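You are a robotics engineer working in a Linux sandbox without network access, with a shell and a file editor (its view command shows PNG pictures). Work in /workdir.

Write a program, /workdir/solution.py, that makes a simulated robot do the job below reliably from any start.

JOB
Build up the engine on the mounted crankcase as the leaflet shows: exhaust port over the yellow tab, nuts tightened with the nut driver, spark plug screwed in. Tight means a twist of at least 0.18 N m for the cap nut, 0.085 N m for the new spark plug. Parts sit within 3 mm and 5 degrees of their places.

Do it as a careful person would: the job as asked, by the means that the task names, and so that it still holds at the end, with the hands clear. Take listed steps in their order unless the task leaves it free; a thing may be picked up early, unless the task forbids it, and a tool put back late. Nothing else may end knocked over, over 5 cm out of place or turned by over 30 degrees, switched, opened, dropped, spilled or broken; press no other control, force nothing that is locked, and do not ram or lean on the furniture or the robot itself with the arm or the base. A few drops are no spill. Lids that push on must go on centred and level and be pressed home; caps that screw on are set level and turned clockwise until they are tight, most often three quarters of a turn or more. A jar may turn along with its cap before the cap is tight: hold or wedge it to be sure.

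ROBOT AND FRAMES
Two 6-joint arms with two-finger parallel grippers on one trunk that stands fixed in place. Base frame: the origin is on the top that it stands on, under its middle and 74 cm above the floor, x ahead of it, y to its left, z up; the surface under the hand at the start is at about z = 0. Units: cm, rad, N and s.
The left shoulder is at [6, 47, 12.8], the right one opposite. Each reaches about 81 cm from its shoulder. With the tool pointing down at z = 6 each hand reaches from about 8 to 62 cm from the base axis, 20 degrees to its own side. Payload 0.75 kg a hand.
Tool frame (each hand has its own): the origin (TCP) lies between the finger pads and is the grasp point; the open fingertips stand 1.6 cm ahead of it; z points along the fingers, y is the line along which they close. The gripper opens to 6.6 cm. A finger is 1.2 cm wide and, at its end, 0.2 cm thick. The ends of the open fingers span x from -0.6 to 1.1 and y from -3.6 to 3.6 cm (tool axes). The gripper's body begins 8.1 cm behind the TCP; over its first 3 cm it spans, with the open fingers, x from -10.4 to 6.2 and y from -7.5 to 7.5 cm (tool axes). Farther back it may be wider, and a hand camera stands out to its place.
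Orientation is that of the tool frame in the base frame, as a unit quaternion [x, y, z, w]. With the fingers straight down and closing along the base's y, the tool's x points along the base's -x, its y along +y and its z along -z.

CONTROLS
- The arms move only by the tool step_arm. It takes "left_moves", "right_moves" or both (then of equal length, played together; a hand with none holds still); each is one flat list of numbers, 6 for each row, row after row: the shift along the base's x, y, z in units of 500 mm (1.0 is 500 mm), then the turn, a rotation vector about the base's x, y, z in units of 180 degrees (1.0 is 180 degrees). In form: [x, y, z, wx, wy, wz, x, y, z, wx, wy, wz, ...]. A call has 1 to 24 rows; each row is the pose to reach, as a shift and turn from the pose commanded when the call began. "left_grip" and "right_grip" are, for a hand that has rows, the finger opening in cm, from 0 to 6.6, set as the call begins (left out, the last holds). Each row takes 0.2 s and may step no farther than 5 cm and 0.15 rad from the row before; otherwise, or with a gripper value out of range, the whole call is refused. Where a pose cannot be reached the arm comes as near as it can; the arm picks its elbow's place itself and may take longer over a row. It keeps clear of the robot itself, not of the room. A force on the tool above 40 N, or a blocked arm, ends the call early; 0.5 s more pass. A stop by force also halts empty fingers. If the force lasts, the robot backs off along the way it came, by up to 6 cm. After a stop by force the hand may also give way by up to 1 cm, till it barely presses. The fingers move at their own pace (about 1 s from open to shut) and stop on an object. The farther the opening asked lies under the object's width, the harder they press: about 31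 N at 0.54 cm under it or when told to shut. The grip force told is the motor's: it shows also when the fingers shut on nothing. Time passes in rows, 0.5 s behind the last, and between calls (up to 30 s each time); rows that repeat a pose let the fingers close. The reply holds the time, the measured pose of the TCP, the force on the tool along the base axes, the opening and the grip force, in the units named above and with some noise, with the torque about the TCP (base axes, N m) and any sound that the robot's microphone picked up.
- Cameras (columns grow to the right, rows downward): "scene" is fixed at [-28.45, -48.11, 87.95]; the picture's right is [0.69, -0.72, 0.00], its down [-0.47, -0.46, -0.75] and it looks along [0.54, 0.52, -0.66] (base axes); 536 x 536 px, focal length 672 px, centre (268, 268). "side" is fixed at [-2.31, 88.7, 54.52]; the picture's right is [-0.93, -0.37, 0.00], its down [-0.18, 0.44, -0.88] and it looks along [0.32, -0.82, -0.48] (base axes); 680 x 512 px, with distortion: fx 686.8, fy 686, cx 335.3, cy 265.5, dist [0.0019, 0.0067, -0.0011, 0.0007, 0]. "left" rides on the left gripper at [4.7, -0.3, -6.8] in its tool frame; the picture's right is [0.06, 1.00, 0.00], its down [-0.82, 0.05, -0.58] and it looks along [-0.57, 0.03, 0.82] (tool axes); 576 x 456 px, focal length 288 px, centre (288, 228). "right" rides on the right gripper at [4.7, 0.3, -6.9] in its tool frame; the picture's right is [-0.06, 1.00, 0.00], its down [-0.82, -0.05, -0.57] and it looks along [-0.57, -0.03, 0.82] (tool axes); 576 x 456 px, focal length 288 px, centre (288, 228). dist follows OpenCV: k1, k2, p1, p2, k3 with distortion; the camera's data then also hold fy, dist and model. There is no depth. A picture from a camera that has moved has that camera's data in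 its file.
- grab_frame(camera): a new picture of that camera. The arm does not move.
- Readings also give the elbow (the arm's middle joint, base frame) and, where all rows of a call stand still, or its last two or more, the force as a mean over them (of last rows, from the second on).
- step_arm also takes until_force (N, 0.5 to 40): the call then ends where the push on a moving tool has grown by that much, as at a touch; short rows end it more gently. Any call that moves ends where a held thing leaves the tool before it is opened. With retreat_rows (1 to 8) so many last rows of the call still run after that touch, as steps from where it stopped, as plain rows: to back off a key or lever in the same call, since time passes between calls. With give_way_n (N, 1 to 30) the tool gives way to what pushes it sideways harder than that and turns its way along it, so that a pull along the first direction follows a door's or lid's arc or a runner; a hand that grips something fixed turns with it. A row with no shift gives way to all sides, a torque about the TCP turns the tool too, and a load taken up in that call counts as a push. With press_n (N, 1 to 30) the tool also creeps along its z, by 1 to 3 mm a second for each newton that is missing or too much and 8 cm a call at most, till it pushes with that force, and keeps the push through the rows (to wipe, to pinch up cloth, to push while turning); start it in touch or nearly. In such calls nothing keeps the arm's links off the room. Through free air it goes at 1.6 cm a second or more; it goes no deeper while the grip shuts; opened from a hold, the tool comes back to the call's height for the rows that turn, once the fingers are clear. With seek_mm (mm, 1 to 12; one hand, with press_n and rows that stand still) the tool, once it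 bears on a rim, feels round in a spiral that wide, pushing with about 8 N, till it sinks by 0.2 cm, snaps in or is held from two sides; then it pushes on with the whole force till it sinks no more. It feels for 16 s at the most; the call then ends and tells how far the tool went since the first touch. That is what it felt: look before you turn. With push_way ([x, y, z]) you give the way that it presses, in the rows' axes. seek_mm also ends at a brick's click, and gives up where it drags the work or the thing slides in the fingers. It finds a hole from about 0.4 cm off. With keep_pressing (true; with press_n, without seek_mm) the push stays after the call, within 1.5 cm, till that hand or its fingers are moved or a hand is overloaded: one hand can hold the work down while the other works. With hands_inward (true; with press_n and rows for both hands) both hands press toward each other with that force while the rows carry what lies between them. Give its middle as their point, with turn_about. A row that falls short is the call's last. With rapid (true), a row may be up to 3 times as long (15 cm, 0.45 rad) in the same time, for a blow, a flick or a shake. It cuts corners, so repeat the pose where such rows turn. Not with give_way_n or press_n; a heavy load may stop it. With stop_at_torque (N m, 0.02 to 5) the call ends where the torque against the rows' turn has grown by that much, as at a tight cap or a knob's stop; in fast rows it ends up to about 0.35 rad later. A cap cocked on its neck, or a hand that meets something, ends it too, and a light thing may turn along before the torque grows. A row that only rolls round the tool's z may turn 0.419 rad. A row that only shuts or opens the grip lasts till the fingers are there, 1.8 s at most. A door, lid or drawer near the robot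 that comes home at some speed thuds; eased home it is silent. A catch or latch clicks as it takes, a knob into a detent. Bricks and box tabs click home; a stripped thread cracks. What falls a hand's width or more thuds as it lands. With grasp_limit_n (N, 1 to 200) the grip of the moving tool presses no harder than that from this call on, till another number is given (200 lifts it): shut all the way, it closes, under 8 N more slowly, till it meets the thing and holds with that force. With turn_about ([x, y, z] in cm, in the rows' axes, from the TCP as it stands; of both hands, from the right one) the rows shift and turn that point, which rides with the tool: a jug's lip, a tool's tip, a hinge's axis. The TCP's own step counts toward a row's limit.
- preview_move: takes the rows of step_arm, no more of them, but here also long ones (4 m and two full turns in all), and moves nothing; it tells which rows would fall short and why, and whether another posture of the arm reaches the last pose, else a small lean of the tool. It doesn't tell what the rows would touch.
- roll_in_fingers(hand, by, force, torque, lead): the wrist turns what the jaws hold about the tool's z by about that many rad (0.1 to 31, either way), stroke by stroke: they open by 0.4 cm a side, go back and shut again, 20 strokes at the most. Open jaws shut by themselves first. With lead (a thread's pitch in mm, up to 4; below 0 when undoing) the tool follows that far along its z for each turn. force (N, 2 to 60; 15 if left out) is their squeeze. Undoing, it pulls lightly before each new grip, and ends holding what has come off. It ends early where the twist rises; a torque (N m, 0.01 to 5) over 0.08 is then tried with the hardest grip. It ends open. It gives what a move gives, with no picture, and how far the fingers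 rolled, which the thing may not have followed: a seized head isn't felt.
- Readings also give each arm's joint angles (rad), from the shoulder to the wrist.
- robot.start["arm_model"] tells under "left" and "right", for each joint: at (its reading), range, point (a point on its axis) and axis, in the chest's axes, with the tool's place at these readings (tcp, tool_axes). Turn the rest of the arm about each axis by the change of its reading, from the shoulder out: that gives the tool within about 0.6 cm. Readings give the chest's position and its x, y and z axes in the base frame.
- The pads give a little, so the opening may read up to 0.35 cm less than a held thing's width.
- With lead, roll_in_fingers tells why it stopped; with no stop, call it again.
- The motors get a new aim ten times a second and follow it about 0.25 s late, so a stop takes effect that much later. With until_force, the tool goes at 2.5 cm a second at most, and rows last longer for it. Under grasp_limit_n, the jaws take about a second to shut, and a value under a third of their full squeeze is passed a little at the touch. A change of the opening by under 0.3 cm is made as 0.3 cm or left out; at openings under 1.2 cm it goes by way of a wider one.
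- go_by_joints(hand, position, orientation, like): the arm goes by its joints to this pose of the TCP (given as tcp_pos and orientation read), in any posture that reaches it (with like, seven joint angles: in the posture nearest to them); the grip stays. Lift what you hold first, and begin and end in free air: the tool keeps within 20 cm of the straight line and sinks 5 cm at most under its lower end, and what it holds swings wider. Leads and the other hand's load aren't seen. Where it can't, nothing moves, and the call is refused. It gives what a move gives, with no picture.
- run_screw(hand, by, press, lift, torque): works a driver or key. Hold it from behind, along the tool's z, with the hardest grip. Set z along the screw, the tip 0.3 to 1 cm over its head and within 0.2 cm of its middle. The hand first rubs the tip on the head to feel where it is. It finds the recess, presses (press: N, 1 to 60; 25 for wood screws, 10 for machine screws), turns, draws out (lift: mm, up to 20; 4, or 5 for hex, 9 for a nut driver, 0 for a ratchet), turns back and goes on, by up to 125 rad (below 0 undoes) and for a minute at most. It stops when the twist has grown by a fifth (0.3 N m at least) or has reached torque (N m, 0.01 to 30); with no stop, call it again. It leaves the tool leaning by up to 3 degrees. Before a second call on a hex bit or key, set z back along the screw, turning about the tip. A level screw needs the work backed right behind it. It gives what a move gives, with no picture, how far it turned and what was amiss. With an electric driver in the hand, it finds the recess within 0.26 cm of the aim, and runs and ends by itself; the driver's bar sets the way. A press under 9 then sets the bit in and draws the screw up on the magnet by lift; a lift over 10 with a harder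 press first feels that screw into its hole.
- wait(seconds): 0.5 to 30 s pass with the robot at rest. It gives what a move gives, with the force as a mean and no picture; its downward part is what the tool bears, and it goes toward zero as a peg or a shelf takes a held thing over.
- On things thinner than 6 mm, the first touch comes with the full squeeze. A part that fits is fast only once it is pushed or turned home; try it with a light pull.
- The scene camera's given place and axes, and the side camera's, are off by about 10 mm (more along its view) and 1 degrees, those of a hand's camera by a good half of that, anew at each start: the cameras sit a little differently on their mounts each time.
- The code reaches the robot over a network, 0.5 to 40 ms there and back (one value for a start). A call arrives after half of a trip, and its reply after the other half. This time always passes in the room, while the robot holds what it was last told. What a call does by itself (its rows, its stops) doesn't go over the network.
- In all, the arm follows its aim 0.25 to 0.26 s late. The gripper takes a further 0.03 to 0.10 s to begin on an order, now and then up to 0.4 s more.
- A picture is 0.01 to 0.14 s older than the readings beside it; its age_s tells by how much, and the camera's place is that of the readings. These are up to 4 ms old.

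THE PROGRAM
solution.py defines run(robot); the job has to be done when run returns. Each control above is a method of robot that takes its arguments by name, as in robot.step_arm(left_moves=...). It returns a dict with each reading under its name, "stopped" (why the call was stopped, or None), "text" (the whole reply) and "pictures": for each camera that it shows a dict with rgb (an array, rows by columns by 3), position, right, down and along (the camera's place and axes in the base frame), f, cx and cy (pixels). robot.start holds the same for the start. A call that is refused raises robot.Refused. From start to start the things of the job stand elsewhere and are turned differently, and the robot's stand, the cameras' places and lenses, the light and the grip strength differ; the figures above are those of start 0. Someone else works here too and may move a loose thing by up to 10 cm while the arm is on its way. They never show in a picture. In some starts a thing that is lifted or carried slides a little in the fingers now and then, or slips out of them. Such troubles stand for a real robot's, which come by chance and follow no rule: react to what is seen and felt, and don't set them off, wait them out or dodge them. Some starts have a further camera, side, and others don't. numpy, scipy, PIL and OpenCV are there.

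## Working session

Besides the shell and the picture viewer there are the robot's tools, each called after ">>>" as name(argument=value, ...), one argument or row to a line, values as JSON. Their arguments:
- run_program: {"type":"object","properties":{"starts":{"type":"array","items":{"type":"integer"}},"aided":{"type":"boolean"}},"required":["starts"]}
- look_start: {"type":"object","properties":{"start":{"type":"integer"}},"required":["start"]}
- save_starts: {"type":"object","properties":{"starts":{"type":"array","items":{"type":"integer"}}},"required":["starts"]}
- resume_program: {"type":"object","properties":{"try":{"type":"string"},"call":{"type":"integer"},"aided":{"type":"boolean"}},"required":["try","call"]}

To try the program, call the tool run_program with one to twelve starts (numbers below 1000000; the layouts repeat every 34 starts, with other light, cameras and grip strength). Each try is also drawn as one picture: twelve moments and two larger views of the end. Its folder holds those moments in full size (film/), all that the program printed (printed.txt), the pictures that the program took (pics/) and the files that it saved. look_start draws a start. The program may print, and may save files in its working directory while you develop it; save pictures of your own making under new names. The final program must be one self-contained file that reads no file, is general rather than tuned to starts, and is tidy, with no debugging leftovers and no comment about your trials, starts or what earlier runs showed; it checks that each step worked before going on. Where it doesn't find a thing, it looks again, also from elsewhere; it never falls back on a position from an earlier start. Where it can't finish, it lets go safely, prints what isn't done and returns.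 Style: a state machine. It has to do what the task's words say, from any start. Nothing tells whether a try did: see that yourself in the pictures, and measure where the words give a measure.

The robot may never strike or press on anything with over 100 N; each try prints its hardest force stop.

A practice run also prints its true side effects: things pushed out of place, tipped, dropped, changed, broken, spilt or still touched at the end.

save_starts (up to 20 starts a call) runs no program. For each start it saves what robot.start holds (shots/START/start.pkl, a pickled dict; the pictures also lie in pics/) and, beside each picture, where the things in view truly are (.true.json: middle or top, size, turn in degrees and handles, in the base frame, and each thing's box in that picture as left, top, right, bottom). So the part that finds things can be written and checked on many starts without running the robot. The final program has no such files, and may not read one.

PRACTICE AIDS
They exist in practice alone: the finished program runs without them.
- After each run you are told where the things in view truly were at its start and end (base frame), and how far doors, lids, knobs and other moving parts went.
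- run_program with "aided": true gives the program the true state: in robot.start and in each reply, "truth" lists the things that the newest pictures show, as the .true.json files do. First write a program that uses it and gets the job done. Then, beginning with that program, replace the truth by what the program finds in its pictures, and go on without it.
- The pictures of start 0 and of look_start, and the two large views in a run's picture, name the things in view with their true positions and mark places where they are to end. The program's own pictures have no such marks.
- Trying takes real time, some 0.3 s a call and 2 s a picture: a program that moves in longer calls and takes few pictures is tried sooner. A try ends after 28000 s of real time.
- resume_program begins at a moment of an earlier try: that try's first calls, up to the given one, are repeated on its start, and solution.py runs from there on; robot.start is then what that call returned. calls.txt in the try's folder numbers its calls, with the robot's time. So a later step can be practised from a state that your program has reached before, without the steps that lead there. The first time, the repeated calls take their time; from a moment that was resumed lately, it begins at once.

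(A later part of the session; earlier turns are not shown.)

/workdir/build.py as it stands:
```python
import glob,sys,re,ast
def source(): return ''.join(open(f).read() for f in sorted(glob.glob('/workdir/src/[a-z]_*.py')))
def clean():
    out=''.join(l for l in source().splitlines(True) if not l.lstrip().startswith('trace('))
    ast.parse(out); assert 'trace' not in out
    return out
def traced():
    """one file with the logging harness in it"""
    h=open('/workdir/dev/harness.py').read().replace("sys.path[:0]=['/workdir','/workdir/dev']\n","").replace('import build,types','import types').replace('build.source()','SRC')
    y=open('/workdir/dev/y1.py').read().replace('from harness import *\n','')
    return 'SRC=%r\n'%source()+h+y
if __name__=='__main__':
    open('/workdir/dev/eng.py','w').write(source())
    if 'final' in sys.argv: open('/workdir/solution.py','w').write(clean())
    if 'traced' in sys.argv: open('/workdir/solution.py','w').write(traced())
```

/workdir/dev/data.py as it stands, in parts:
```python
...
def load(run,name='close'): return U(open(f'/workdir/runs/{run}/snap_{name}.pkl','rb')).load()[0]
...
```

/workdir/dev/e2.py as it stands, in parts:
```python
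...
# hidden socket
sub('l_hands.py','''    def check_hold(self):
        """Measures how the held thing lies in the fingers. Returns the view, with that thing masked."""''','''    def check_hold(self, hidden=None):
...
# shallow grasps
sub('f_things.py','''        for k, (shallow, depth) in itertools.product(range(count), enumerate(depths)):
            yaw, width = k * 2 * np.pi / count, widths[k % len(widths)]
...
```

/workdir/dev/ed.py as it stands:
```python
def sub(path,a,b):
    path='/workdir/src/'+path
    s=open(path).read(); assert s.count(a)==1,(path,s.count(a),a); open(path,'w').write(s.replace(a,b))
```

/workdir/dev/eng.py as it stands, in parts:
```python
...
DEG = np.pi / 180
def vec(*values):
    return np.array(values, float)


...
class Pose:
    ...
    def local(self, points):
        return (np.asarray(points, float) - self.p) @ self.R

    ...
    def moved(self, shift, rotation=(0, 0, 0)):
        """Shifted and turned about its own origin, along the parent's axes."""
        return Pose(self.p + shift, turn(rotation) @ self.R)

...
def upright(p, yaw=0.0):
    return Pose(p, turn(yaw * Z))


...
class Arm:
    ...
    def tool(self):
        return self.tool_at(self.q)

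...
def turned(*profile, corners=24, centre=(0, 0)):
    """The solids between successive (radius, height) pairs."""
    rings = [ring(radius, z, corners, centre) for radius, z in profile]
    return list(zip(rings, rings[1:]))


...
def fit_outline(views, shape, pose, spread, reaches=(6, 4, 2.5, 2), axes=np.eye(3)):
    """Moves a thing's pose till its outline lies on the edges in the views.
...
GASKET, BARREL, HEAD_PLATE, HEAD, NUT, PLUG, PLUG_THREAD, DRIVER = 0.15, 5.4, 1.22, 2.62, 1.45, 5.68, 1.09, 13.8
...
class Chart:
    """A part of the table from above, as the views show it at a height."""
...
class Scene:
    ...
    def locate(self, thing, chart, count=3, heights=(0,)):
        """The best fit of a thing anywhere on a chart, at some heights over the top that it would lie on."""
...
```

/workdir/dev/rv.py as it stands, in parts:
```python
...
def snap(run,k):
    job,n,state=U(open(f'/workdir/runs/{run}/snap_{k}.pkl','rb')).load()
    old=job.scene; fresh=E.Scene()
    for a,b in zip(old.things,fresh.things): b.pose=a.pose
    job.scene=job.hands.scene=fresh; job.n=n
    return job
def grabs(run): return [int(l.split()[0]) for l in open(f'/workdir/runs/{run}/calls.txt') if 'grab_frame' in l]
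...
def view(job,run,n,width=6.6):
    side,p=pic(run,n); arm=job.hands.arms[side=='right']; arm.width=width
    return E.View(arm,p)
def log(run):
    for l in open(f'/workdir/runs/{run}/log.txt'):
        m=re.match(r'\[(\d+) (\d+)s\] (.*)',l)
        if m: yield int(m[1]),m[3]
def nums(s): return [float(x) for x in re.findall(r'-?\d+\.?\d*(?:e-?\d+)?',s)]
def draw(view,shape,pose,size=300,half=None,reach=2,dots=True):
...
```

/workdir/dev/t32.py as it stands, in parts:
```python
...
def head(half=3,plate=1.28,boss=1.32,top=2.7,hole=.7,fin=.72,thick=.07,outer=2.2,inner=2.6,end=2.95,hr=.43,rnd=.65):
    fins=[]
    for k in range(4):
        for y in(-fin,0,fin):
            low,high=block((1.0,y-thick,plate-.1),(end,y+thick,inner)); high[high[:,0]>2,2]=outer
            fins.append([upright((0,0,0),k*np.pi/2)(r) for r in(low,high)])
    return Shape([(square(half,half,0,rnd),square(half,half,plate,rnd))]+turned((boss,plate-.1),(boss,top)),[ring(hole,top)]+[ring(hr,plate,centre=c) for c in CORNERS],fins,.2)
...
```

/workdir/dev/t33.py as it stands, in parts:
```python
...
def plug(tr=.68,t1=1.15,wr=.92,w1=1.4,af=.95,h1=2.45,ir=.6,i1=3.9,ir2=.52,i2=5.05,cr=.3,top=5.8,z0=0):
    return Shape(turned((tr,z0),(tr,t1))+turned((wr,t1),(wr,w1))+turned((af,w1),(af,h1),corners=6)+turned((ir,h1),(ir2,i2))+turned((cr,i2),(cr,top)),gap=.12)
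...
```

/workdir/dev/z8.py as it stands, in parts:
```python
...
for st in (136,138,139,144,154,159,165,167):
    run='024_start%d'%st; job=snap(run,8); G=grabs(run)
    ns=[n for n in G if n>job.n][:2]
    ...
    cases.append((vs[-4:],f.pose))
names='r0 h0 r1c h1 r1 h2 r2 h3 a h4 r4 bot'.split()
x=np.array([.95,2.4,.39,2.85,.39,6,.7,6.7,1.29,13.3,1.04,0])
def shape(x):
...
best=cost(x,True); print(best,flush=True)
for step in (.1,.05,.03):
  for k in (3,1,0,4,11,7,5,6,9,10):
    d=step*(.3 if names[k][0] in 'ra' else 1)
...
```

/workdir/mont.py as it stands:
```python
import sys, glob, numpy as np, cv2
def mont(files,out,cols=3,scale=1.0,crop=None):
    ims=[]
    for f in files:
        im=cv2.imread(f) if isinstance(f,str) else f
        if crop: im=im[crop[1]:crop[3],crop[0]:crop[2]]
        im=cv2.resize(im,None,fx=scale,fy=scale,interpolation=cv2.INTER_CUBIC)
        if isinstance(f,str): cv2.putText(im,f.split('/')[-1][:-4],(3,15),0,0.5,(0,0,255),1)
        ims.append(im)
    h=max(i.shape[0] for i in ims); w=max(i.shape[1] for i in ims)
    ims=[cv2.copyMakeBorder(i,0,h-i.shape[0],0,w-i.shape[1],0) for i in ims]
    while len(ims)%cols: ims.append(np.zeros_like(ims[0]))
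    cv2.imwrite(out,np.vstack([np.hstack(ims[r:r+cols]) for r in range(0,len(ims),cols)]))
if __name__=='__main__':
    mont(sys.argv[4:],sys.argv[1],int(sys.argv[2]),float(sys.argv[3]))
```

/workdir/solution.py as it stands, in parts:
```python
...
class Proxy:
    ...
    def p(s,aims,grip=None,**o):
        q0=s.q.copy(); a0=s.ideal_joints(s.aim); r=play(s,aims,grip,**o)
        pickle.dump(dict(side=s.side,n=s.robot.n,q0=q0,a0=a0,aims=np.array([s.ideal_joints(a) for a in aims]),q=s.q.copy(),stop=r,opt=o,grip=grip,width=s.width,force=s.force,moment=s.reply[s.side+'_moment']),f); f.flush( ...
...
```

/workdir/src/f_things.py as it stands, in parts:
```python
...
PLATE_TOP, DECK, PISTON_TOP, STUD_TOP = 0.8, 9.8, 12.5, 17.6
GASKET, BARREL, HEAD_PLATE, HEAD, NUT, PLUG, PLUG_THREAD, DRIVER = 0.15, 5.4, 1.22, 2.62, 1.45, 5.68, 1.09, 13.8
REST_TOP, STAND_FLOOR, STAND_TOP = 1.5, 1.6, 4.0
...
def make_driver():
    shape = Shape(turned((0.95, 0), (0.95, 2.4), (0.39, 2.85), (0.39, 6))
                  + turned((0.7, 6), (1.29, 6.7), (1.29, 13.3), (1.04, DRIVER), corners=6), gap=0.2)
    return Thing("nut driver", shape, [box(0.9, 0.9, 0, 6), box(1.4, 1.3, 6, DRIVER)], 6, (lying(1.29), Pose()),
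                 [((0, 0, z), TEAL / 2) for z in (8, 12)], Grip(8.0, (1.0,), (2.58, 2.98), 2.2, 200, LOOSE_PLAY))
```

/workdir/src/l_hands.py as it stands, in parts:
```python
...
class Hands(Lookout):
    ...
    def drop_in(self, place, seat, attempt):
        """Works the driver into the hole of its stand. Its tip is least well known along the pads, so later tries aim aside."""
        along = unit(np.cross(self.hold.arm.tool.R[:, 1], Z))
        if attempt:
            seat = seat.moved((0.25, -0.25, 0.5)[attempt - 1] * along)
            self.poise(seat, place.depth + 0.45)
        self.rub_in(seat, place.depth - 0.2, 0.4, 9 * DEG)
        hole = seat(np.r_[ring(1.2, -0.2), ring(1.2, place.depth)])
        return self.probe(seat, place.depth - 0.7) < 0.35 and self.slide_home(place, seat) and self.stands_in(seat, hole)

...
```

View /workdir/view/a.png

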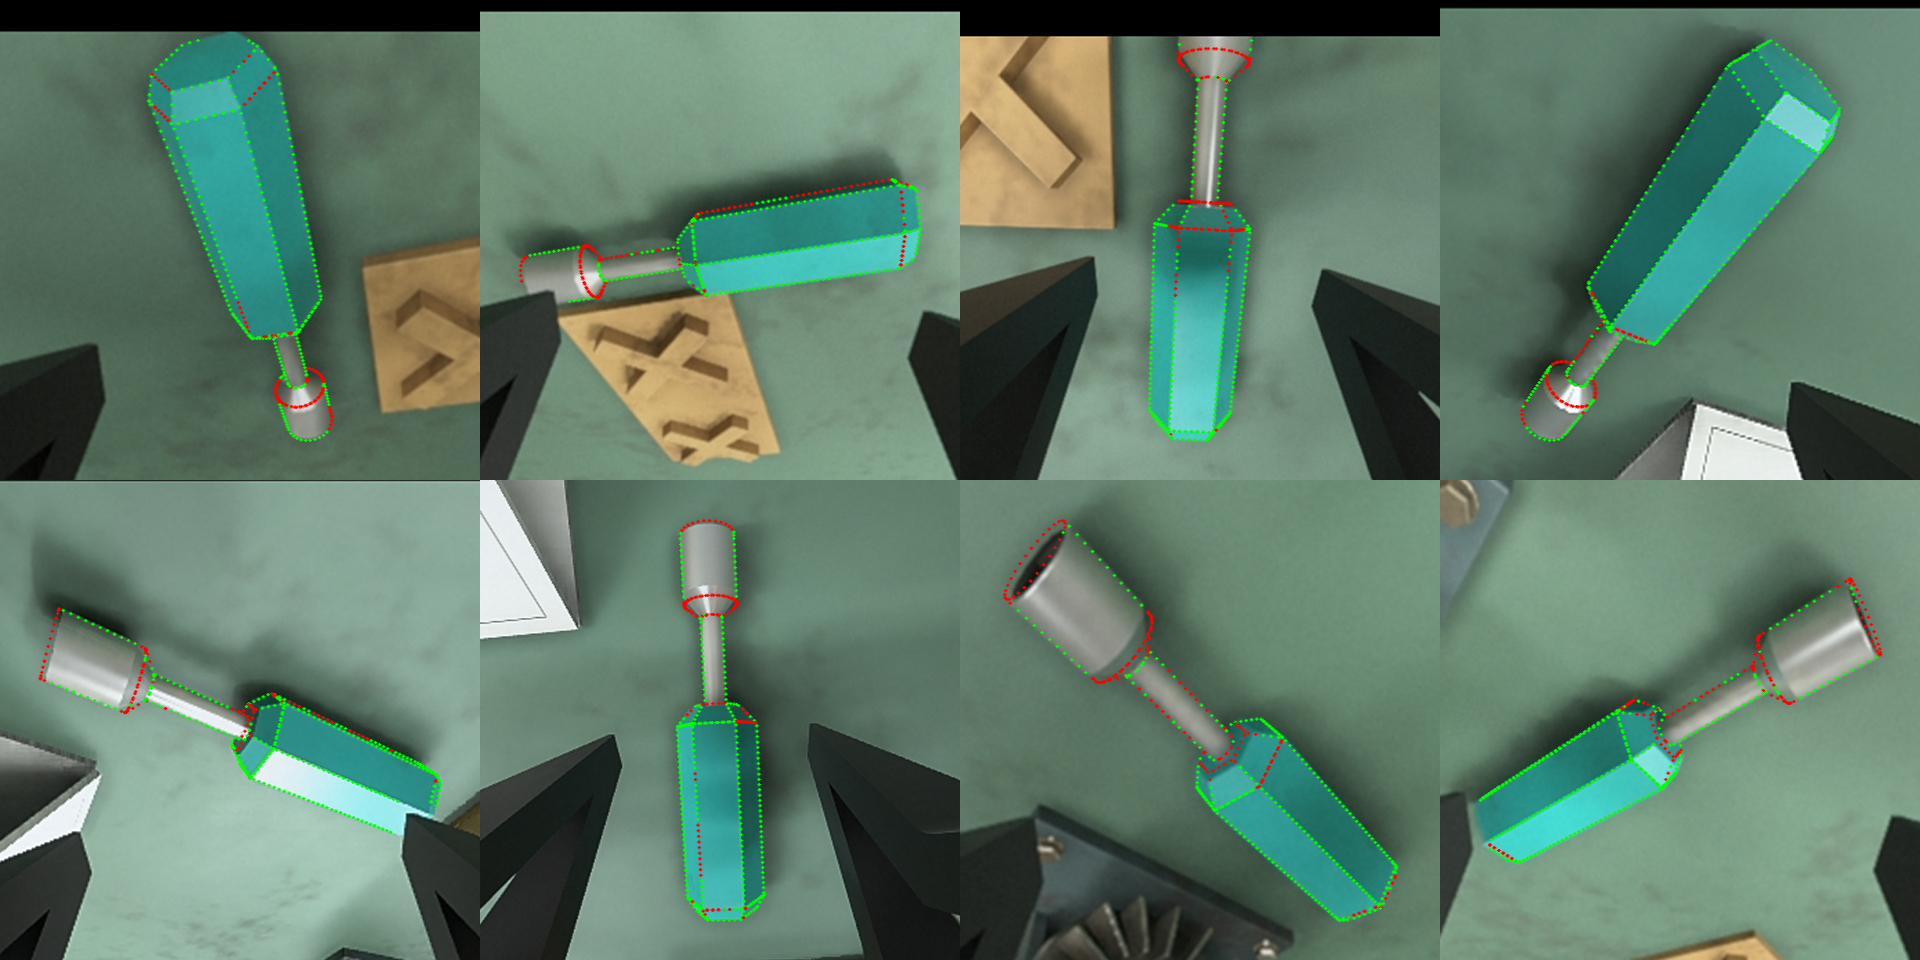

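```bash
cd /workdir/dev; python3 - <<'E'
s=open('z8.py').read()
s=s.replace("names='r0","cases=pickle.load(open('drv2.pkl','rb'))*2+cases\nnames='r0").replace("[.95,2.4,.39,2.85,.39,6,.7,6.7,1.29,13.3,1.04,0]","[.96,2.1,.39,2.8,.39,6,.7,6.7,1.29,13.3,1.04,0.1]").replace("(.1,.05,.03)","(.1,.05,.03,.02)").replace("(3,1,0,4,11,7,5,6,9,10)","(3,1,0,4,11,7,5,6,8,9,10)")
open('z8.py','w').write(s)
E
OMP_NUM_THREADS=1 timeout 570 python3 z8.py | tail -7
```

```text
024_start167 7 0.828981876373291 [ 24.69 -39.99   1.57]
0.7191770210276084
0.7400558836668647 {'r0': np.float64(0.96), 'h0': np.float64(2.1), 'r1c': np.float64(0.39), 'h1': np.float64(2.8), 'r1': np.float64(0.39), 'h2': np.float64(6.1), 'r2': np.float64(0.85), 'h3': np.float64(6.7), 'a': np.float64(1.29), 'h4': np.float64(13.3), 'r4': np.float64(1.04), 'bot': np.float64(0.2)}
0.7476878910584924 {'r0': np.float64(0.975), 'h0': np.float64(2.1), 'r1c': np.float64(0.39), 'h1': np.float64(2.8), 'r1': np.float64(0.39), 'h2': np.float64(6.1), 'r2': np.float64(0.85), 'h3': np.float64(6.7), 'a': np.float64(1.305), 'h4': np.float64(13.3), 'r4': np.float64(1.055), 'bot': np.float64(0.15)}
0.7524317538507135 {'r0': np.float64(0.975), 'h0': np.float64(2.1), 'r1c': np.float64(0.39), 'h1': np.float64(2.8), 'r1': np.float64(0.39), 'h2': np.float64(6.1), 'r2': np.float64(0.868), 'h3': np.float64(6.7), 'a': np.float64(1.296), 'h4': np.float64(13.3), 'r4': np.float64(1.046), 'bot': np.float64(0.12)}
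0.7527097540258907 {'r0': np.float64(0.969), 'h0': np.float64(2.1), 'r1c': np.float64(0.39), 'h1': np.float64(2.8), 'r1': np.float64(0.39), 'h2': np.float64(6.1), 'r2': np.float64(0.868), 'h3': np.float64(6.7), 'a': np.float64(1.296), 'h4': np.float64(13.3), 'r4': np.float64(1.046), 'bot': np.float64(0.12)}
[np.float64(1.52), np.float64(1.51), np.float64(1.51), np.float64(1.54), np.float64(1.59), np.float64(1.49), np.float64(1.57), np.float64(1.58)]
```

```bash
cd /workdir/dev; python3 - <<'E'
from ed import sub
sub('f_things.py',"""turned((0.95, 0), (0.95, 2.4), (0.39, 2.85), (0.39, 6))
                  + turned((0.7, 6), (1.29, 6.7), (1.29, 13.3), (1.04, DRIVER), corners=6), gap=0.2)""","""turned((0.97, 0), (0.97, 2), (0.39, 2.7), (0.39, 6))
                  + turned((0.87, 6), (1.295, 6.6), (1.295, 13.2), (1.045, DRIVER), corners=6), gap=0.2)""")
sub('f_things.py',"1.09, 13.8","1.09, 13.7")
E
OMP_NUM_THREADS=1 python3 z5.py; OMP_NUM_THREADS=1 timeout 500 python3 z6.py | cut -c10-150 | awk 'NR%2'
```

```text
024_start159 741 0.8398876190185547 along 0.10 across 0.14 z 6.15 tilt 1.2797687474406836 along is [-0.86  0.    0.52]
024_start159 753 0.8416813611984253 along 0.23 across 0.19 z 6.12 tilt 1.8462823895262275 along is [-0.86 -0.    0.51]
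024_start159 766 0.8148608803749084 along 0.46 across -0.12 z 5.99 tilt 1.9908595359474102 along is [-0.86 -0.    0.52]
024_start159 784 0.8033373355865479 along 0.37 across 0.05 z 6.09 tilt 1.1393401073099378 along is [-0.86  0.    0.51]
024_start159 801 0.8290830850601196 along 0.33 across -0.24 z 5.96 tilt 1.3464111370751928 along is [-0.86  0.    0.51]
024_start159 843 0.8629732131958008 along 0.21 across -0.33 z 6.19 tilt 0.735218415396555 along is [-0.82  0.    0.58]
024_start159 859 0.7707161903381348 along 0.07 across -0.76 z 6.28 tilt 0.28941619543922714 along is [-0.8  0.   0.6]
024_start167 605 0.8444277048110962 along 0.25 across 0.10 z 6.14 tilt 2.062212128055037 along is [-0.84  0.    0.54]
024_start167 617 0.8370715379714966 along 0.16 across 0.41 z 6.02 tilt 1.820144081008106 along is [-0.84 -0.    0.54]
024_start167 633 0.8866718411445618 along 0.02 across 0.06 z 6.16 tilt 0.6733829397602956 along is [-0.82 -0.    0.57]
024_start167 645 0.8954507112503052 along -0.00 across 0.06 z 6.12 tilt 0.7647000231708002 along is [-0.81  0.    0.59]
024_start167 661 0.7667917013168335 along 0.27 across -0.43 z 5.98 tilt 1.7595860743484975 along is [-0.75  0.    0.66]
024_start167 703 0.7709264159202576 along 0.39 across -0.32 z 6.06 tilt 1.4047473015322407 along is [-0.73 -0.    0.68]
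024_start167 720 0.78626948595047 along 0.26 across 0.17 z 6.11 tilt 1.3184415216960548 along is [-0.7  -0.    0.72]
136 362 tighten cap nut 1 0.87 tilt 32 [4.14 0.01 7.46] [ 0.17 -0.01  0.51] 1.8289033381441888
136 496 tighten cap nut 3 0.84 tilt 17 [2.7  0.08 8.27] [ 0.51 -0.    0.58] 0.6568811622164077
136 650 put the driver back 0.89 tilt 45 [ 5.88 -0.08  6.41] [0.39 0.   0.58] 1.276688244194618
136 664 put the driver back 0.90 tilt 45 [ 5.88 -0.07  6.4 ] [0.39 0.   0.58] 1.5713476965529127
136 694 put the driver back 0.83 tilt 1 [ 0.29 -0.01  8.38] [ 0.3  -0.    0.38] 0.904832630974383
137 480 tighten cap nut 2 0.73 tilt 31 [3.98 0.08 7.28] [ 0.06 -0.    0.3 ] 1.4789104976248815
137 583 tighten cap nut 3 0.73 tilt 14 [ 2.54 -0.1   8.4 ] [0.29 0.02 0.73] 2.4471339014627107
137 665 tighten cap nut 4 0.78 tilt 32 [ 4.8  -0.06  7.29] [0.29 0.01 0.68] 1.9070189737696823
138 364 tighten cap nut 1 0.74 tilt 16 [ 2.33 -0.03  8.24] [ 0.34 -0.    0.49] 1.335878390468713
138 510 tighten cap nut 3 0.77 tilt 16 [ 2.36 -0.02  8.17] [ 0.28 -0.    0.45] 1.1037547314290408
138 637 put the driver back 0.78 tilt 14 [2.21 0.12 8.45] [ 0.19 -0.01  0.71] 0.5928648327076316
139 513 tighten cap nut 2 0.74 tilt 31 [4.28 0.06 7.5 ] [ 0.35 -0.01  0.54] 1.102302045420854
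139 677 tighten cap nut 4 0.69 tilt 17 [ 2.27 -0.04  8.25] [ 0.19 -0.    0.53] 1.7398638560015407
141 462 tighten cap nut 1 0.75 tilt 15 [ 2.47 -0.01  8.17] [ 0.4  -0.    0.44] 0.5171587011414346
141 596 tighten cap nut 3 0.63 tilt 16 [ 2.25 -0.05  8.25] [0.25 0.01 0.51] 1.5183287110221853
141 736 put the driver back 0.73 tilt 16 [ 2.39 -0.07  8.32] [0.27 0.   0.6 ] 0.36855605391805485
144 440 tighten cap nut 2 0.85 tilt 16 [2.23 0.03 8.31] [ 0.16 -0.    0.58] 1.0453209554001057
144 571 tighten cap nut 4 0.80 tilt 15 [2.3  0.06 8.33] [ 0.28 -0.    0.59] 0.09263057208883506
148 481 tighten cap nut 1 0.66 tilt 14 [ 2.32 -0.01  8.16] [ 0.27 -0.    0.43] 0.6145372349454564
148 625 tighten cap nut 3 0.74 tilt 16 [ 2.53 -0.1   8.27] [0.32 0.   0.58] 0.5082774030063638
148 762 put the driver back 0.78 tilt 16 [2.47 0.08 8.32] [ 0.39 -0.01  0.59] 1.1474476236361593
154 420 tighten cap nut 2 0.87 tilt 29 [ 3.95 -0.05  7.38] [0.01 0.   0.42] 0.10737051376700818
154 579 tighten cap nut 4 0.79 tilt 15 [ 2.38 -0.09  8.25] [0.28 0.   0.53] 0.6271955506718611
159 426 tighten cap nut 1 0.79 tilt 31 [4.24 0.11 7.3 ] [ 0.24 -0.01  0.37] 1.257982117212549
159 590 tighten cap nut 3 0.83 tilt 16 [2.31 0.1  8.39] [0.26 0.   0.66] 0.8280761073641707
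159 741 put the driver back 0.84 tilt 31 [ 4.28 -0.05  7.5 ] [0.31 0.   0.56] 1.2779878914823333
159 766 put the driver back 0.81 tilt 31 [4.02 0.09 7.2 ] [ 0.14 -0.01  0.21] 1.9906384938217387
159 801 put the driver back 0.83 tilt 31 [3.9  0.13 6.83] [-0.07 -0.02 -0.12] 1.3464111370751928
159 831 put the driver back 0.65 tilt 32 [4.09 0.43 6.37] [-0.23 -0.11 -0.35] 1.8077032615827668
159 859 put the driver back 0.61 tilt 37 [4.37 0.72 6.09] [-0.54 -0.17 -0.16] 1.4790290809055902
165 428 tighten cap nut 2 0.74 tilt 15 [ 2.46 -0.04  8.38] [0.41 0.01 0.65] 0.08662660432614466
165 548 tighten cap nut 4 0.78 tilt 15 [ 2.37 -0.09  8.33] [0.34 0.01 0.59] 0.24794516138090264
167 345 tighten cap nut 1 0.57 tilt 17 [ 2.48 -0.01  8.5 ] [0.53 0.   0.74] 2.337851448489985
167 410 tighten cap nut 2 0.78 tilt 17 [2.34 0.03 8.22] [0.26 0.   0.5 ] 1.5640142324037325
167 541 tighten cap nut 4 0.69 tilt 17 [ 2.43 -0.07  8.34] [0.35 0.01 0.62] 1.8608590355301584
167 617 put the driver back 0.83 tilt 32 [4.48 0.22 7.16] [ 0.2  -0.02  0.41] 1.8214068924243954
167 645 put the driver back 0.89 tilt 36 [4.8  0.28 6.56] [ 0.01 -0.04  0.16] 0.7563591729614626
167 674 put the driver back 0.58 tilt 42 [4.92 0.08 6.48] [0.16 0.   0.05] 5.352217451478278
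167 703 put the driver back 0.58 tilt 43 [ 5.15 -0.11  6.16] [-0.1   0.05  0.12] 2.7113187945787853
```

```bash
cd /workdir/dev; python3 - <<'E'
from ed import sub
sub('l_hands.py',"seat = seat.moved((0.25, -0.25, 0.5)[attempt - 1] * along)","seat = seat.moved(0.25 * (-1) ** attempt * along)")
E
cat > z10.py <<'E'
from rv import *
import collections
S=collections.defaultdict(list)
for st in (136,137,138,139,141,144,148,154,159,165,167):
    run='024_start%d'%st
    for n,t in log(run):
        if t.startswith('== '): step=re.sub(r' \d','',t.split(' ',2)[2])
        if t.startswith('in hand'): S['in hand '+step].append(nums(t)[6])
        if t.startswith('confirm'): S[re.match(r'[a-z ]+',t)[0]].append(nums(re.sub(r'nut \d','nut',t))[0])
        if t.startswith('probe') : S['probes '+step].append(1)
for k,v in S.items(): print(k,len(v),np.percentile(v,(10,50,90)))
E
python3 z10.py; cat o1.txt
```

```text
confirm base gasket  36 [0.67 0.99 1.  ]
in hand fit the base gasket 32 [0.82 0.88 0.93]
probes fit the base gasket 66 [1. 1. 1.]
confirm barrel  43 [0.8  0.96 0.99]
in hand fit the barrel 38 [0.83 0.9  0.96]
probes fit the barrel 79 [1. 1. 1.]
confirm head gasket  36 [0.87 0.94 0.97]
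in hand fit the head gasket 36 [0.85 0.89 0.95]
probes fit the head gasket 23 [1. 1. 1.]
confirm head  36 [0.82 0.9  0.97]
in hand fit the head 35 [0.78 0.82 0.87]
probes fit the head 23 [1. 1. 1.]
confirm cap nut  136 [0.61 0.73 0.85]
in hand start cap nut 91 [0.63 0.81 0.89]
probes start cap nut 46 [1. 1. 1.]
confirm nut driver  211 [0.73 0.83 0.91]
in hand tighten cap nut 135 [0.59 0.66 0.74]
probes tighten cap nut 136 [1. 1. 1.]
in hand put the driver back 64 [0.61 0.69 0.78]
confirm driver stand  30 [0.83 1.   1.  ]
probes put the driver back 77 [1. 1. 1.]
confirm spark plug  45 [0.69 0.78 0.88]
in hand screw in the spark plug 25 [0.65 0.7  0.76]
probes screw in the spark plug 26 [1. 1. 1.]
   port on table False 1
   port on table True 2
   port on engine False 1
   port on engine True 2
   The engine is built.
016_start2 sim 1005 calls 438 cpu 59
   port on table False 1
   port on table True 2
   port on engine False 1
   port on engine True 2
   The engine is built.
016_start4 sim 1008 calls 436 cpu 59
   port on table False 1
   port on table True 2
   port on engine False 1
   port on engine True 2
   The engine is built.
016_start8 sim 936 calls 416 cpu 54
   port on table False 1
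   port on table False 1
   port on table False 1
   port on table True 2
   port on engine False 1
   port on engine True 2
   The engine is built.
016_start11 sim 929 calls 412 cpu 48
```

```bash
cd /workdir/dev; cat > z11.py <<'E'
from rv import *
cases=[]; ims=[]
for st in (136,137,138,139,141,144,148,154,159,165,167):
    run='024_start%d'%st; job=snap(run,13); sc=job.scene; L=[(n,t) for n,t in log(run) if n>job.n]
    g=[n for n,t in L if t.startswith('gripped')][0]; ns=[n for n in grabs(run) if job.n<n<g]
    vs=[view(job,run,n,6.6 if n!=ns[-1] else 3.3) for n in ns]
    f=sc.locate(sc.plug,Chart(vs,sc.plug.pose.p[:2]-8,sc.plug.pose.p[:2]+8,.07))
    f=fit_outline(vs,sc.plug.shape,f.pose,vec(.4,.4,.4,.05,.05,.1),(6,4,2.5,2)); print(run,ns,f.share,f.pose.p,f.pose.tilt/DEG)
    cases.append((vs,f.pose))
    n=[n for n,t in L if t.startswith('carry')][0]; n=[m for m in grabs(run) if m>n][0]; v=view(job,run,n,1.87)
    f2=max((fit_outline([v],sc.plug.shape,upright(sc.head.pose((0,0,HEAD+2+dz)),k*DEG),vec(.3,.3,.3,.05,.05,.1),(12,8,6,4,2.5,2)) for k in range(0,60,15) for dz in(-.3,0,.3)),key=lambda f:f.merit); print('  ',f2.share,f2.pose.tilt/DEG,v.tool.local(f2.pose(1.9*Z)))
    if f2.share>.55: cases.append(([v],f2.pose))
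    for w in vs+[v]: w.arm=None
    ims+=[draw(w,sc.plug.shape,f.pose,400) for w in vs[:3]]+[draw(v,sc.plug.shape,f2.pose,400)]
pickle.dump(cases,open('plug.pkl','wb'))
cv2.imwrite('/workdir/view/a.png',np.vstack([np.hstack(ims[0:4]),np.hstack(ims[4:8]),np.hstack(ims[8:12])]))
E
OMP_NUM_THREADS=1 timeout 570 python3 z11.py
```

```text
024_start136 [715, 718, 720] 0.7514386773109436 [19.89  6.38  0.98] 90.29831770126835
   0.7504608035087585 0.30590861397476377 [0.39 0.02 0.96]
024_start137 [765, 769, 771] 0.7547165155410767 [ 34.   -11.13   0.97] 90.33412671348634
   0.7264773845672607 0.5068250691512668 [0.32 0.   1.16]
024_start138 [656, 659, 664] 0.7123405933380127 [  7.77 -20.08   1.03] 90.93880150357425
   0.7526299953460693 1.5109663186589828 [0.31 0.01 1.05]
024_start139 [785, 787, 793] 0.7412751317024231 [17.34 -8.09  0.93] 90.28206290821987
   0.7544022798538208 0.3132359801805496 [0.25 0.   0.84]
024_start141 [758, 761, 766] 0.7816335558891296 [ 41.86 -22.45   0.98] 90.2862530897407
   0.7164998650550842 0.17516936886367435 [ 0.4  -0.02  0.96]
024_start144 [654, 657, 660, 662, 664, 666, 669, 671] 0.7725809216499329 [35.29 16.06  0.89] 89.48746153961346
   0.7300463318824768 0.3861216774523205 [0.36 0.01 1.05]
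024_start148 [784, 787, 793] 0.6826320886611938 [15.28 -6.46  1.01] 90.99492721753538
   0.0 0.0 [-11.23  14.88 -15.3 ]
024_start154 [679, 682, 685] 0.7054154872894287 [ 17.06 -11.44   1.  ] 90.2390685641528
   0.6987183690071106 0.42434651831427583 [ 0.41 -0.01  1.02]
024_start159 [881, 884, 887] 0.7814509868621826 [ 43.27 -31.83   1.03] 89.69039372622355
   0.7181322574615479 0.7679474357234767 [0.34 0.02 1.13]
024_start165 [642, 645, 649] 0.7511031627655029 [ 19.57 -12.15   0.99] 89.99375700337758
   0.6313976645469666 0.6705772618359379 [0.35 0.   1.  ]
024_start167 [738, 741, 746] 0.7389476895332336 [21.59 -6.61  1.03] 90.95210115414748
   0.7178709506988525 1.8234328632782966 [0.48 0.   1.17]
```

View /workdir/view/a.png

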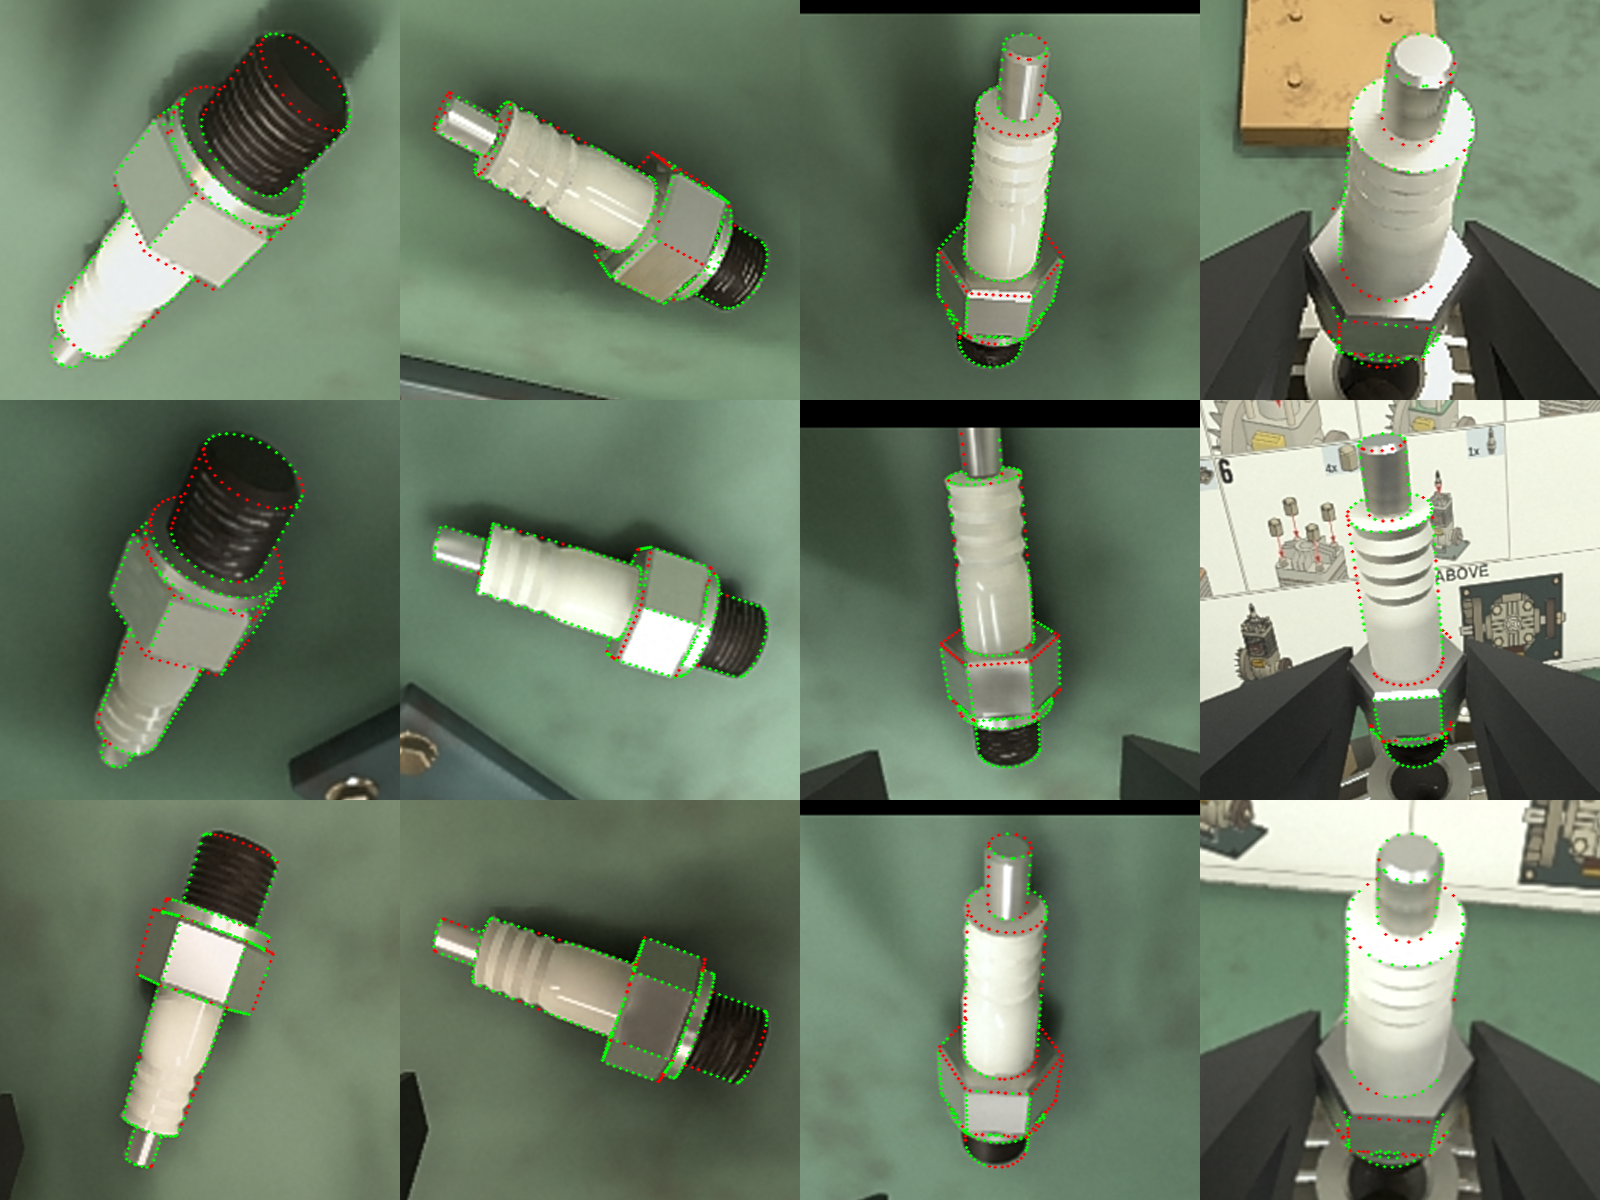

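```bash
cd /workdir/dev; python3 ../build.py; (OMP_NUM_THREADS=1 timeout 570 python3 fake.py 9 17 > o2.txt 2>&1 &) ; cd ..; for r in runs/021* runs/022* runs/024*; do grep -B6 "TROUBLE" $r/log.txt | grep "TROUBLE\|== " | grep -B1 TROUBLE | grep -v "^--" | cut -c1-120 | paste - - | sed "s|^|$r |" | head -4; done 2>/dev/null | cut -c6-220
```

```text
022_start1 [88 197s] == put fit the base gasket	[92 208s] TROUBLE the left arm was stopped on its way
022_start1 [157 309s] == put fit the barrel	[160 314s] TROUBLE the right arm was stopped on its way
022_start1 [216 421s] == take fit the barrel	[216 421s] TROUBLE no hand can take the barrel as it lies
022_start1 [227 439s] == take fit the barrel	[227 439s] TROUBLE no hand can take the barrel as it lies
022_start12 [91 206s] == put fit the base gasket	[94 214s] TROUBLE the left arm was stopped on its way
022_start12 [150 310s] == put fit the barrel	[153 315s] TROUBLE the right arm was stopped on its way
022_start12 [198 372s] == put fit the head gasket	[201 379s] TROUBLE the left arm was stopped on its way
022_start12 [259 464s] == put fit the head	[262 468s] TROUBLE the left arm was stopped on its way
022_start14 [84 191s] == put fit the base gasket	[88 202s] TROUBLE the left arm was stopped on its way
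022_start14 [153 303s] == put fit the barrel	[156 307s] TROUBLE the left arm was stopped on its way
022_start14 [250 456s] == put fit the head gasket	[253 463s] TROUBLE the left arm was stopped on its way
022_start14 [282 511s] == put fit the head gasket	[284 515s] TROUBLE the left arm was stopped on its way
022_start18 [83 193s] == put fit the base gasket	[86 199s] TROUBLE the left arm was stopped on its way
022_start18 [152 295s] == put fit the barrel	[155 299s] TROUBLE the right arm was stopped on its way
022_start18 [202 360s] == put fit the head gasket	[205 367s] TROUBLE the left arm was stopped on its way
022_start18 [246 424s] == put fit the head	[249 430s] TROUBLE the left arm was stopped on its way
022_start2 [88 191s] == put fit the base gasket	[92 201s] TROUBLE the left arm was stopped on its way
022_start2 [160 302s] == put fit the barrel	[163 307s] TROUBLE the right arm was stopped on its way
022_start2 [212 372s] == put fit the head gasket	[215 378s] TROUBLE the left arm was stopped on its way
022_start2 [262 447s] == put fit the head	[265 452s] TROUBLE the left arm was stopped on its way
022_start23 [89 198s] == put fit the base gasket	[92 204s] TROUBLE the left arm was stopped on its way
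022_start23 [140 270s] == put fit the barrel	[143 274s] TROUBLE the left arm was stopped on its way
022_start23 [210 373s] == put fit the head gasket	[213 378s] TROUBLE the left arm was stopped on its way
022_start23 [265 441s] == put fit the head	[268 446s] TROUBLE the left arm was stopped on its way
022_start26 [83 191s] == put fit the base gasket	[86 198s] TROUBLE the left arm was stopped on its way
022_start26 [141 270s] == put fit the barrel	[144 275s] TROUBLE the left arm was stopped on its way
022_start26 [244 440s] == put fit the head gasket	[247 445s] TROUBLE the left arm was stopped on its way
022_start26 [351 672s] == take fit the head gasket	[351 672s] TROUBLE no hand can take the head gasket as it lies
022_start29 [84 192s] == put fit the base gasket	[88 203s] TROUBLE the left arm was stopped on its way
022_start29 [135 269s] == put fit the barrel	[138 273s] TROUBLE the left arm was stopped on its way
022_start29 [193 352s] == put fit the head gasket	[196 358s] TROUBLE the left arm was stopped on its way
022_start29 [237 412s] == put fit the head	[240 417s] TROUBLE the left arm was stopped on its way
022_start3 [90 201s] == put fit the base gasket	[93 208s] TROUBLE the left arm was stopped on its way
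022_start3 [157 297s] == put fit the barrel	[160 303s] TROUBLE the left arm was stopped on its way
022_start3 [213 400s] == take fit the barrel	[213 400s] TROUBLE no hand can take the barrel as it lies
022_start3 [223 418s] == take fit the barrel	[223 418s] TROUBLE no hand can take the barrel as it lies
022_start31 [83 187s] == put fit the base gasket	[87 197s] TROUBLE the left arm was stopped on its way
022_start31 [105 230s] == take fit the base gasket	[111 238s] TROUBLE the left hand met something on its way down
022_start31 [132 268s] == put fit the base gasket	[134 273s] TROUBLE the left arm was stopped on its way
022_start31 [156 302s] == put fit the barrel	[159 306s] TROUBLE the left arm was stopped on its way
022_start5 [88 201s] == put fit the base gasket	[91 207s] TROUBLE the left arm was stopped on its way
022_start5 [146 294s] == put fit the barrel	[149 299s] TROUBLE the left arm was stopped on its way
022_start5 [248 456s] == put fit the head gasket	[251 461s] TROUBLE the left arm was stopped on its way
022_start5 [304 547s] == put fit the head	[307 552s] TROUBLE the left arm was stopped on its way
022_start8 [89 203s] == put fit the base gasket	[92 211s] TROUBLE the left arm was stopped on its way
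022_start8 [148 295s] == put fit the barrel	[151 301s] TROUBLE the left arm was stopped on its way
022_start8 [183 346s] == put fit the barrel	[184 348s] TROUBLE the left arm was stopped on its way
022_start8 [276 493s] == put fit the head gasket	[279 500s] TROUBLE the left arm was stopped on its way
024_start136 [652 1362s] TROUBLE the driver's stand is not where it was	[659 1369s] TROUBLE the driver's stand is not where it was
024_start136 [666 1375s] TROUBLE the driver's stand is not where it was	
024_start138 [87 191s] == put fit the base gasket	[90 201s] TROUBLE the left arm was stopped on its way
024_start139 [225 392s] == put fit the head gasket	[226 395s] TROUBLE the left arm was stopped on its way
024_start141 [86 198s] == put fit the base gasket	[88 205s] TROUBLE the left arm was stopped on its way
024_start141 [265 502s] == take fit the head	[269 514s] TROUBLE the head is not where it was
024_start144 [281 485s] == take start cap nut 3	[287 521s] TROUBLE the right hand met something on its way down
024_start148 [142 288s] == put fit the barrel	[143 291s] TROUBLE the right arm was stopped on its way
024_start148 [178 358s] == put fit the barrel	[179 361s] TROUBLE the right arm was stopped on its way
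024_start150 [366 649s] TROUBLE the cap nut 3 slipped out of the fingers	[749 1587s] TROUBLE the fingers lost what they were turning
024_start150 [907 1874s] TROUBLE the nut driver is nowhere to be seen	[952 1957s] TROUBLE the nut driver is nowhere to be seen
024_start150 [995 2036s] TROUBLE the nut driver is nowhere to be seen	[1038 2116s] TROUBLE the nut driver is nowhere to be seen
024_start150 [1084 2202s] TROUBLE the nut driver is nowhere to be seen	[1128 2286s] == take tighten cap nut 3
024_start159 [796 1723s] TROUBLE the nut driver does not go into its place	[854 1795s] TROUBLE the nut driver does not go into its place
024_start167 [654 1242s] TROUBLE the nut driver does not go into its place	[713 1320s] TROUBLE the nut driver does not go into its place
```

```bash
cd /workdir; for r in runs/022*; do echo "$r: $(grep -c Done $r/printed.txt) done; $(grep -v Done $r/printed.txt | sort | uniq -c | sort -rn | head -3 | cut -c1-90 | tr '\n' ';')"; done; for s in 137 138 139 141 148; do echo == $s; grep -n -B3 -A6 "left the\|slipped\|leaves" runs/024_start$s/log.txt | grep -v " miss " | cut -c1-200 | head -24; done; cat dev/o1.txt dev/o2.txt | grep -v port
```

```text
runs/022_start1: 5 done;       5 Trouble: the spark plug is nowhere to be seen.;      5 Trouble: the right arm was stopped on its way.;      5 Trouble: the head is not where it was.;
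runs/022_start12: 7 done;       5 Trouble: the right arm was stopped on its way.;      5 Trouble: the nut driver does not get tight.;      3 Trouble: the left arm was stopped on its way.;
runs/022_start14: 9 done;       5 Trouble: the right arm was stopped on its way.;      5 Trouble: the left arm was stopped on its way.;      3 Trouble: the driver's stand is not where it was.;
runs/022_start18: 8 done;       4 Trouble: the right arm was stopped on its way.;      4 Trouble: the left arm was stopped on its way.;      3 Trouble: the fingers did not close on the cap nut 2 as they should.;
runs/022_start2: 9 done;       4 Trouble: the right arm was stopped on its way.;      4 Trouble: the left arm was stopped on its way.;      1 The engine is built.;
runs/022_start23: 7 done;       4 Trouble: the right arm was stopped on its way.;      4 Trouble: the left arm was stopped on its way.;      3 Trouble: the head is not where it was.;
runs/022_start26: 8 done;       5 Trouble: the right arm was stopped on its way.;      3 Trouble: the left arm was stopped on its way.;      1 Trouble: no hand can take the head gasket as it lies.;
runs/022_start29: 7 done;       6 Trouble: the left arm was stopped on its way.;      6 Trouble: no hand can take the nut driver as it lies.;      2 Trouble: the right arm was stopped on its way.;
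runs/022_start3: 7 done;       4 Trouble: the spark plug is not where it was.;      4 Trouble: the right arm was stopped on its way.;      4 Trouble: the left arm was stopped on its way.;
runs/022_start31: 9 done;       6 Trouble: the left arm was stopped on its way.;      3 Trouble: the right arm was stopped on its way.;      3 Trouble: the head is not where it was.;
runs/022_start5: 7 done;      11 Trouble: the nut driver is nowhere to be seen.;      5 Trouble: the left arm was stopped on its way.;      3 Trouble: the right arm was stopped on its way.;
runs/022_start8: 9 done;       7 Trouble: the left arm was stopped on its way.;      2 Trouble: the right arm was stopped on its way.;      1 The engine is built.;
== 137
345-[290 494s] probe [ 0.02 -0.    0.15] asked -0.1 [10.9 18.6  8.5]
346-[292 498s] entered [ 0.07 -0.03  0.13] [ -9.2 -19.1  -3.4]
347-[293 499s] pulled 0.4 0.01 [ -8.8 -19.9  -8.3] 1.25
348:[294 500s]   > step_arm {} | stopped in row 3 (right hand): the held thing left the tool; the commanded pose is now the measured one | stopped in row 3 (right hand): the held thing left the tool; 
349-[294 500s] pulled 0.8 1.313 [ 6.7 13.1 10.8] 0.0
350-[295 501s]    anchor [0.01 0.07 0.01] [0.18 0.01 0.15]
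351-[295 501s] released [0.08 0.11 1.46]
352-[298 504s]    look
353-[298 504s] confirm cap nut 2 0.748 154.054 tint 0.0 [-0.05  0.    0.3 ] [0.18 0.64 0.19]
354-[298 504s] == decide start cap nut 2
== 138
63-[87 191s] in hand [0.03 0.   0.01] [ 0.35 -0.03 -0.09] 0.917 194.492 5.83
64-[87 191s] == put fit the base gasket
65-[87 191s] carry 2.138
66:[90 201s]   > step_arm {} | stopped in row 4 (left hand): the held thing left the tool; the commanded pose is now the measured one | stopped in row 4 (left hand): the held thing left the tool; the 
67-[90 201s] TROUBLE the left arm was stopped on its way
68-[90 201s] == recover fit the base gasket
69-[91 201s]    anchor [ 0.02  0.01 -0.  ] [ 0.05 -0.1   0.01]
70-[92 202s]    anchor [-0.09 -0.03 -0.  ] [ 0.02  0.17 -0.12]
71-[94 205s] == find fit the base gasket
72-[98 214s]    look
== 139
238-[225 392s] in hand [ 0.01 -0.    0.  ] [ 0.27 -0.09  0.12] 0.947 196.932 5.81
239-[225 392s] == put fit the head gasket
240-[225 392s] carry 0.493
241:[226 395s]   > step_arm {} | stopped in row 5 (left hand): the held thing left the tool; the commanded pose is now the measured one | stopped in row 5 (left hand): the held thing left the tool; th
242-[226 395s] TROUBLE the left arm was stopped on its way
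243-[226 395s] == recover fit the head gasket
244-[227 396s]    anchor [ 0.   -0.01  0.  ] [-0.07 -0.09  0.  ]
245-[228 397s]    anchor [-0.23 -0.03 -0.01] [ 0.12  0.1  -0.14]
246-[229 399s] == find fit the head gasket
247-[231 400s]    look
== 141
84-[86 198s] in hand [-0.01  0.    0.01] [-0.16 -0.46 -0.27] 0.837 178.37 5.81
85-[86 198s] == put fit the base gasket
86-[86 198s] carry 1.802
87:[88 205s]   > step_arm {} | stopped in row 14 (left hand): the held thing left the tool; the commanded pose is now the measured one | heard: thud stopped in row 14 (left hand): the held thing left 
88-[88 205s] TROUBLE the left arm was stopped on its way
89-[88 205s] == recover fit the base gasket
90-[89 206s]    anchor [-0.01  0.03  0.01] [0.06 0.15 0.11]
91-[90 207s]    anchor [-0.19  0.01  0.03] [-0.08  0.18 -0.04]
92-[91 209s] == find fit the base gasket
93-[91 209s] == search fit the base gasket
== 148
127-[142 288s] in hand [-0.    0.   -0.04] [-0.   -0.26 -0.06] 0.952 189.51 5.95
128-[142 288s] == put fit the barrel
129-[142 288s] carry 0.006
130:[143 291s]   > step_arm {} | stopped in row 5 (right hand): the held thing left the tool; the commanded pose is now the measured one | stopped in row 5 (right hand): the held thing left the tool; 
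131-[143 291s] TROUBLE the right arm was stopped on its way
132-[143 291s] == recover fit the barrel
133-[144 291s]    anchor [-0.31 -0.01  0.02] [ 0.12 -0.04 -0.08]
134-[145 292s]    anchor [ 0.01 -0.01  0.01] [ 0. -0.  0.]
135-[146 294s] == find fit the barrel
136-[149 303s]    look
--
163-[178 358s] in hand [ 0.06 -0.01 -0.03] [0.02 0.03 0.1 ] 0.961 197.923 5.95
164-[178 358s] == put fit the barrel
165-[178 358s] carry 0.033
166:[179 361s]   > step_arm {} | stopped in row 6 (right hand): the held thing left the tool; the commanded pose is now the measured one | stopped in row 6 (right hand): the held thing left the tool; 
167-[179 361s] TROUBLE the right arm was stopped on its way
168-[179 361s] == recover fit the barrel
169-[180 361s]    anchor [-0.24  0.02 -0.05] [0.07 0.3  0.15]
170-[181 362s]    anchor [ 0.   -0.01  0.14] [ 0.18 -0.14  0.  ]
171-[182 364s] == find fit the barrel
172-[185 373s]    look
   The engine is built.
016_start2 sim 1005 calls 438 cpu 59
   The engine is built.
016_start4 sim 1008 calls 436 cpu 59
   The engine is built.
016_start8 sim 936 calls 416 cpu 54
   The engine is built.
016_start11 sim 929 calls 412 cpu 48
   The engine is built.
016_start14 sim 1197 calls 502 cpu 59
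```

```bash
sleep 420; cd /workdir; cat dev/o1.txt dev/o2.txt | grep -v port
```

```text
   The engine is built.
016_start2 sim 1005 calls 438 cpu 59
   The engine is built.
016_start4 sim 1008 calls 436 cpu 59
   The engine is built.
016_start8 sim 936 calls 416 cpu 54
   The engine is built.
016_start11 sim 929 calls 412 cpu 48
   The engine is built.
016_start14 sim 1197 calls 502 cpu 59
   The engine is built.
016_start23 sim 1209 calls 511 cpu 110
   The engine is built.
016_start25 sim 1058 calls 470 cpu 88
   The engine is built.
016_start26 sim 975 calls 437 cpu 64
   The engine is built.
016_start30 sim 981 calls 443 cpu 74
   The engine is built.
016_start31 sim 957 calls 426 cpu 66
   The engine is built.
016_start32 sim 1069 calls 476 cpu 163
   The engine is built.
011_start1 sim 1170 calls 491 cpu 55
   The engine is built.
011_start10 sim 927 calls 417 cpu 57
   The engine is built.
011_start13 sim 932 calls 417 cpu 54
```

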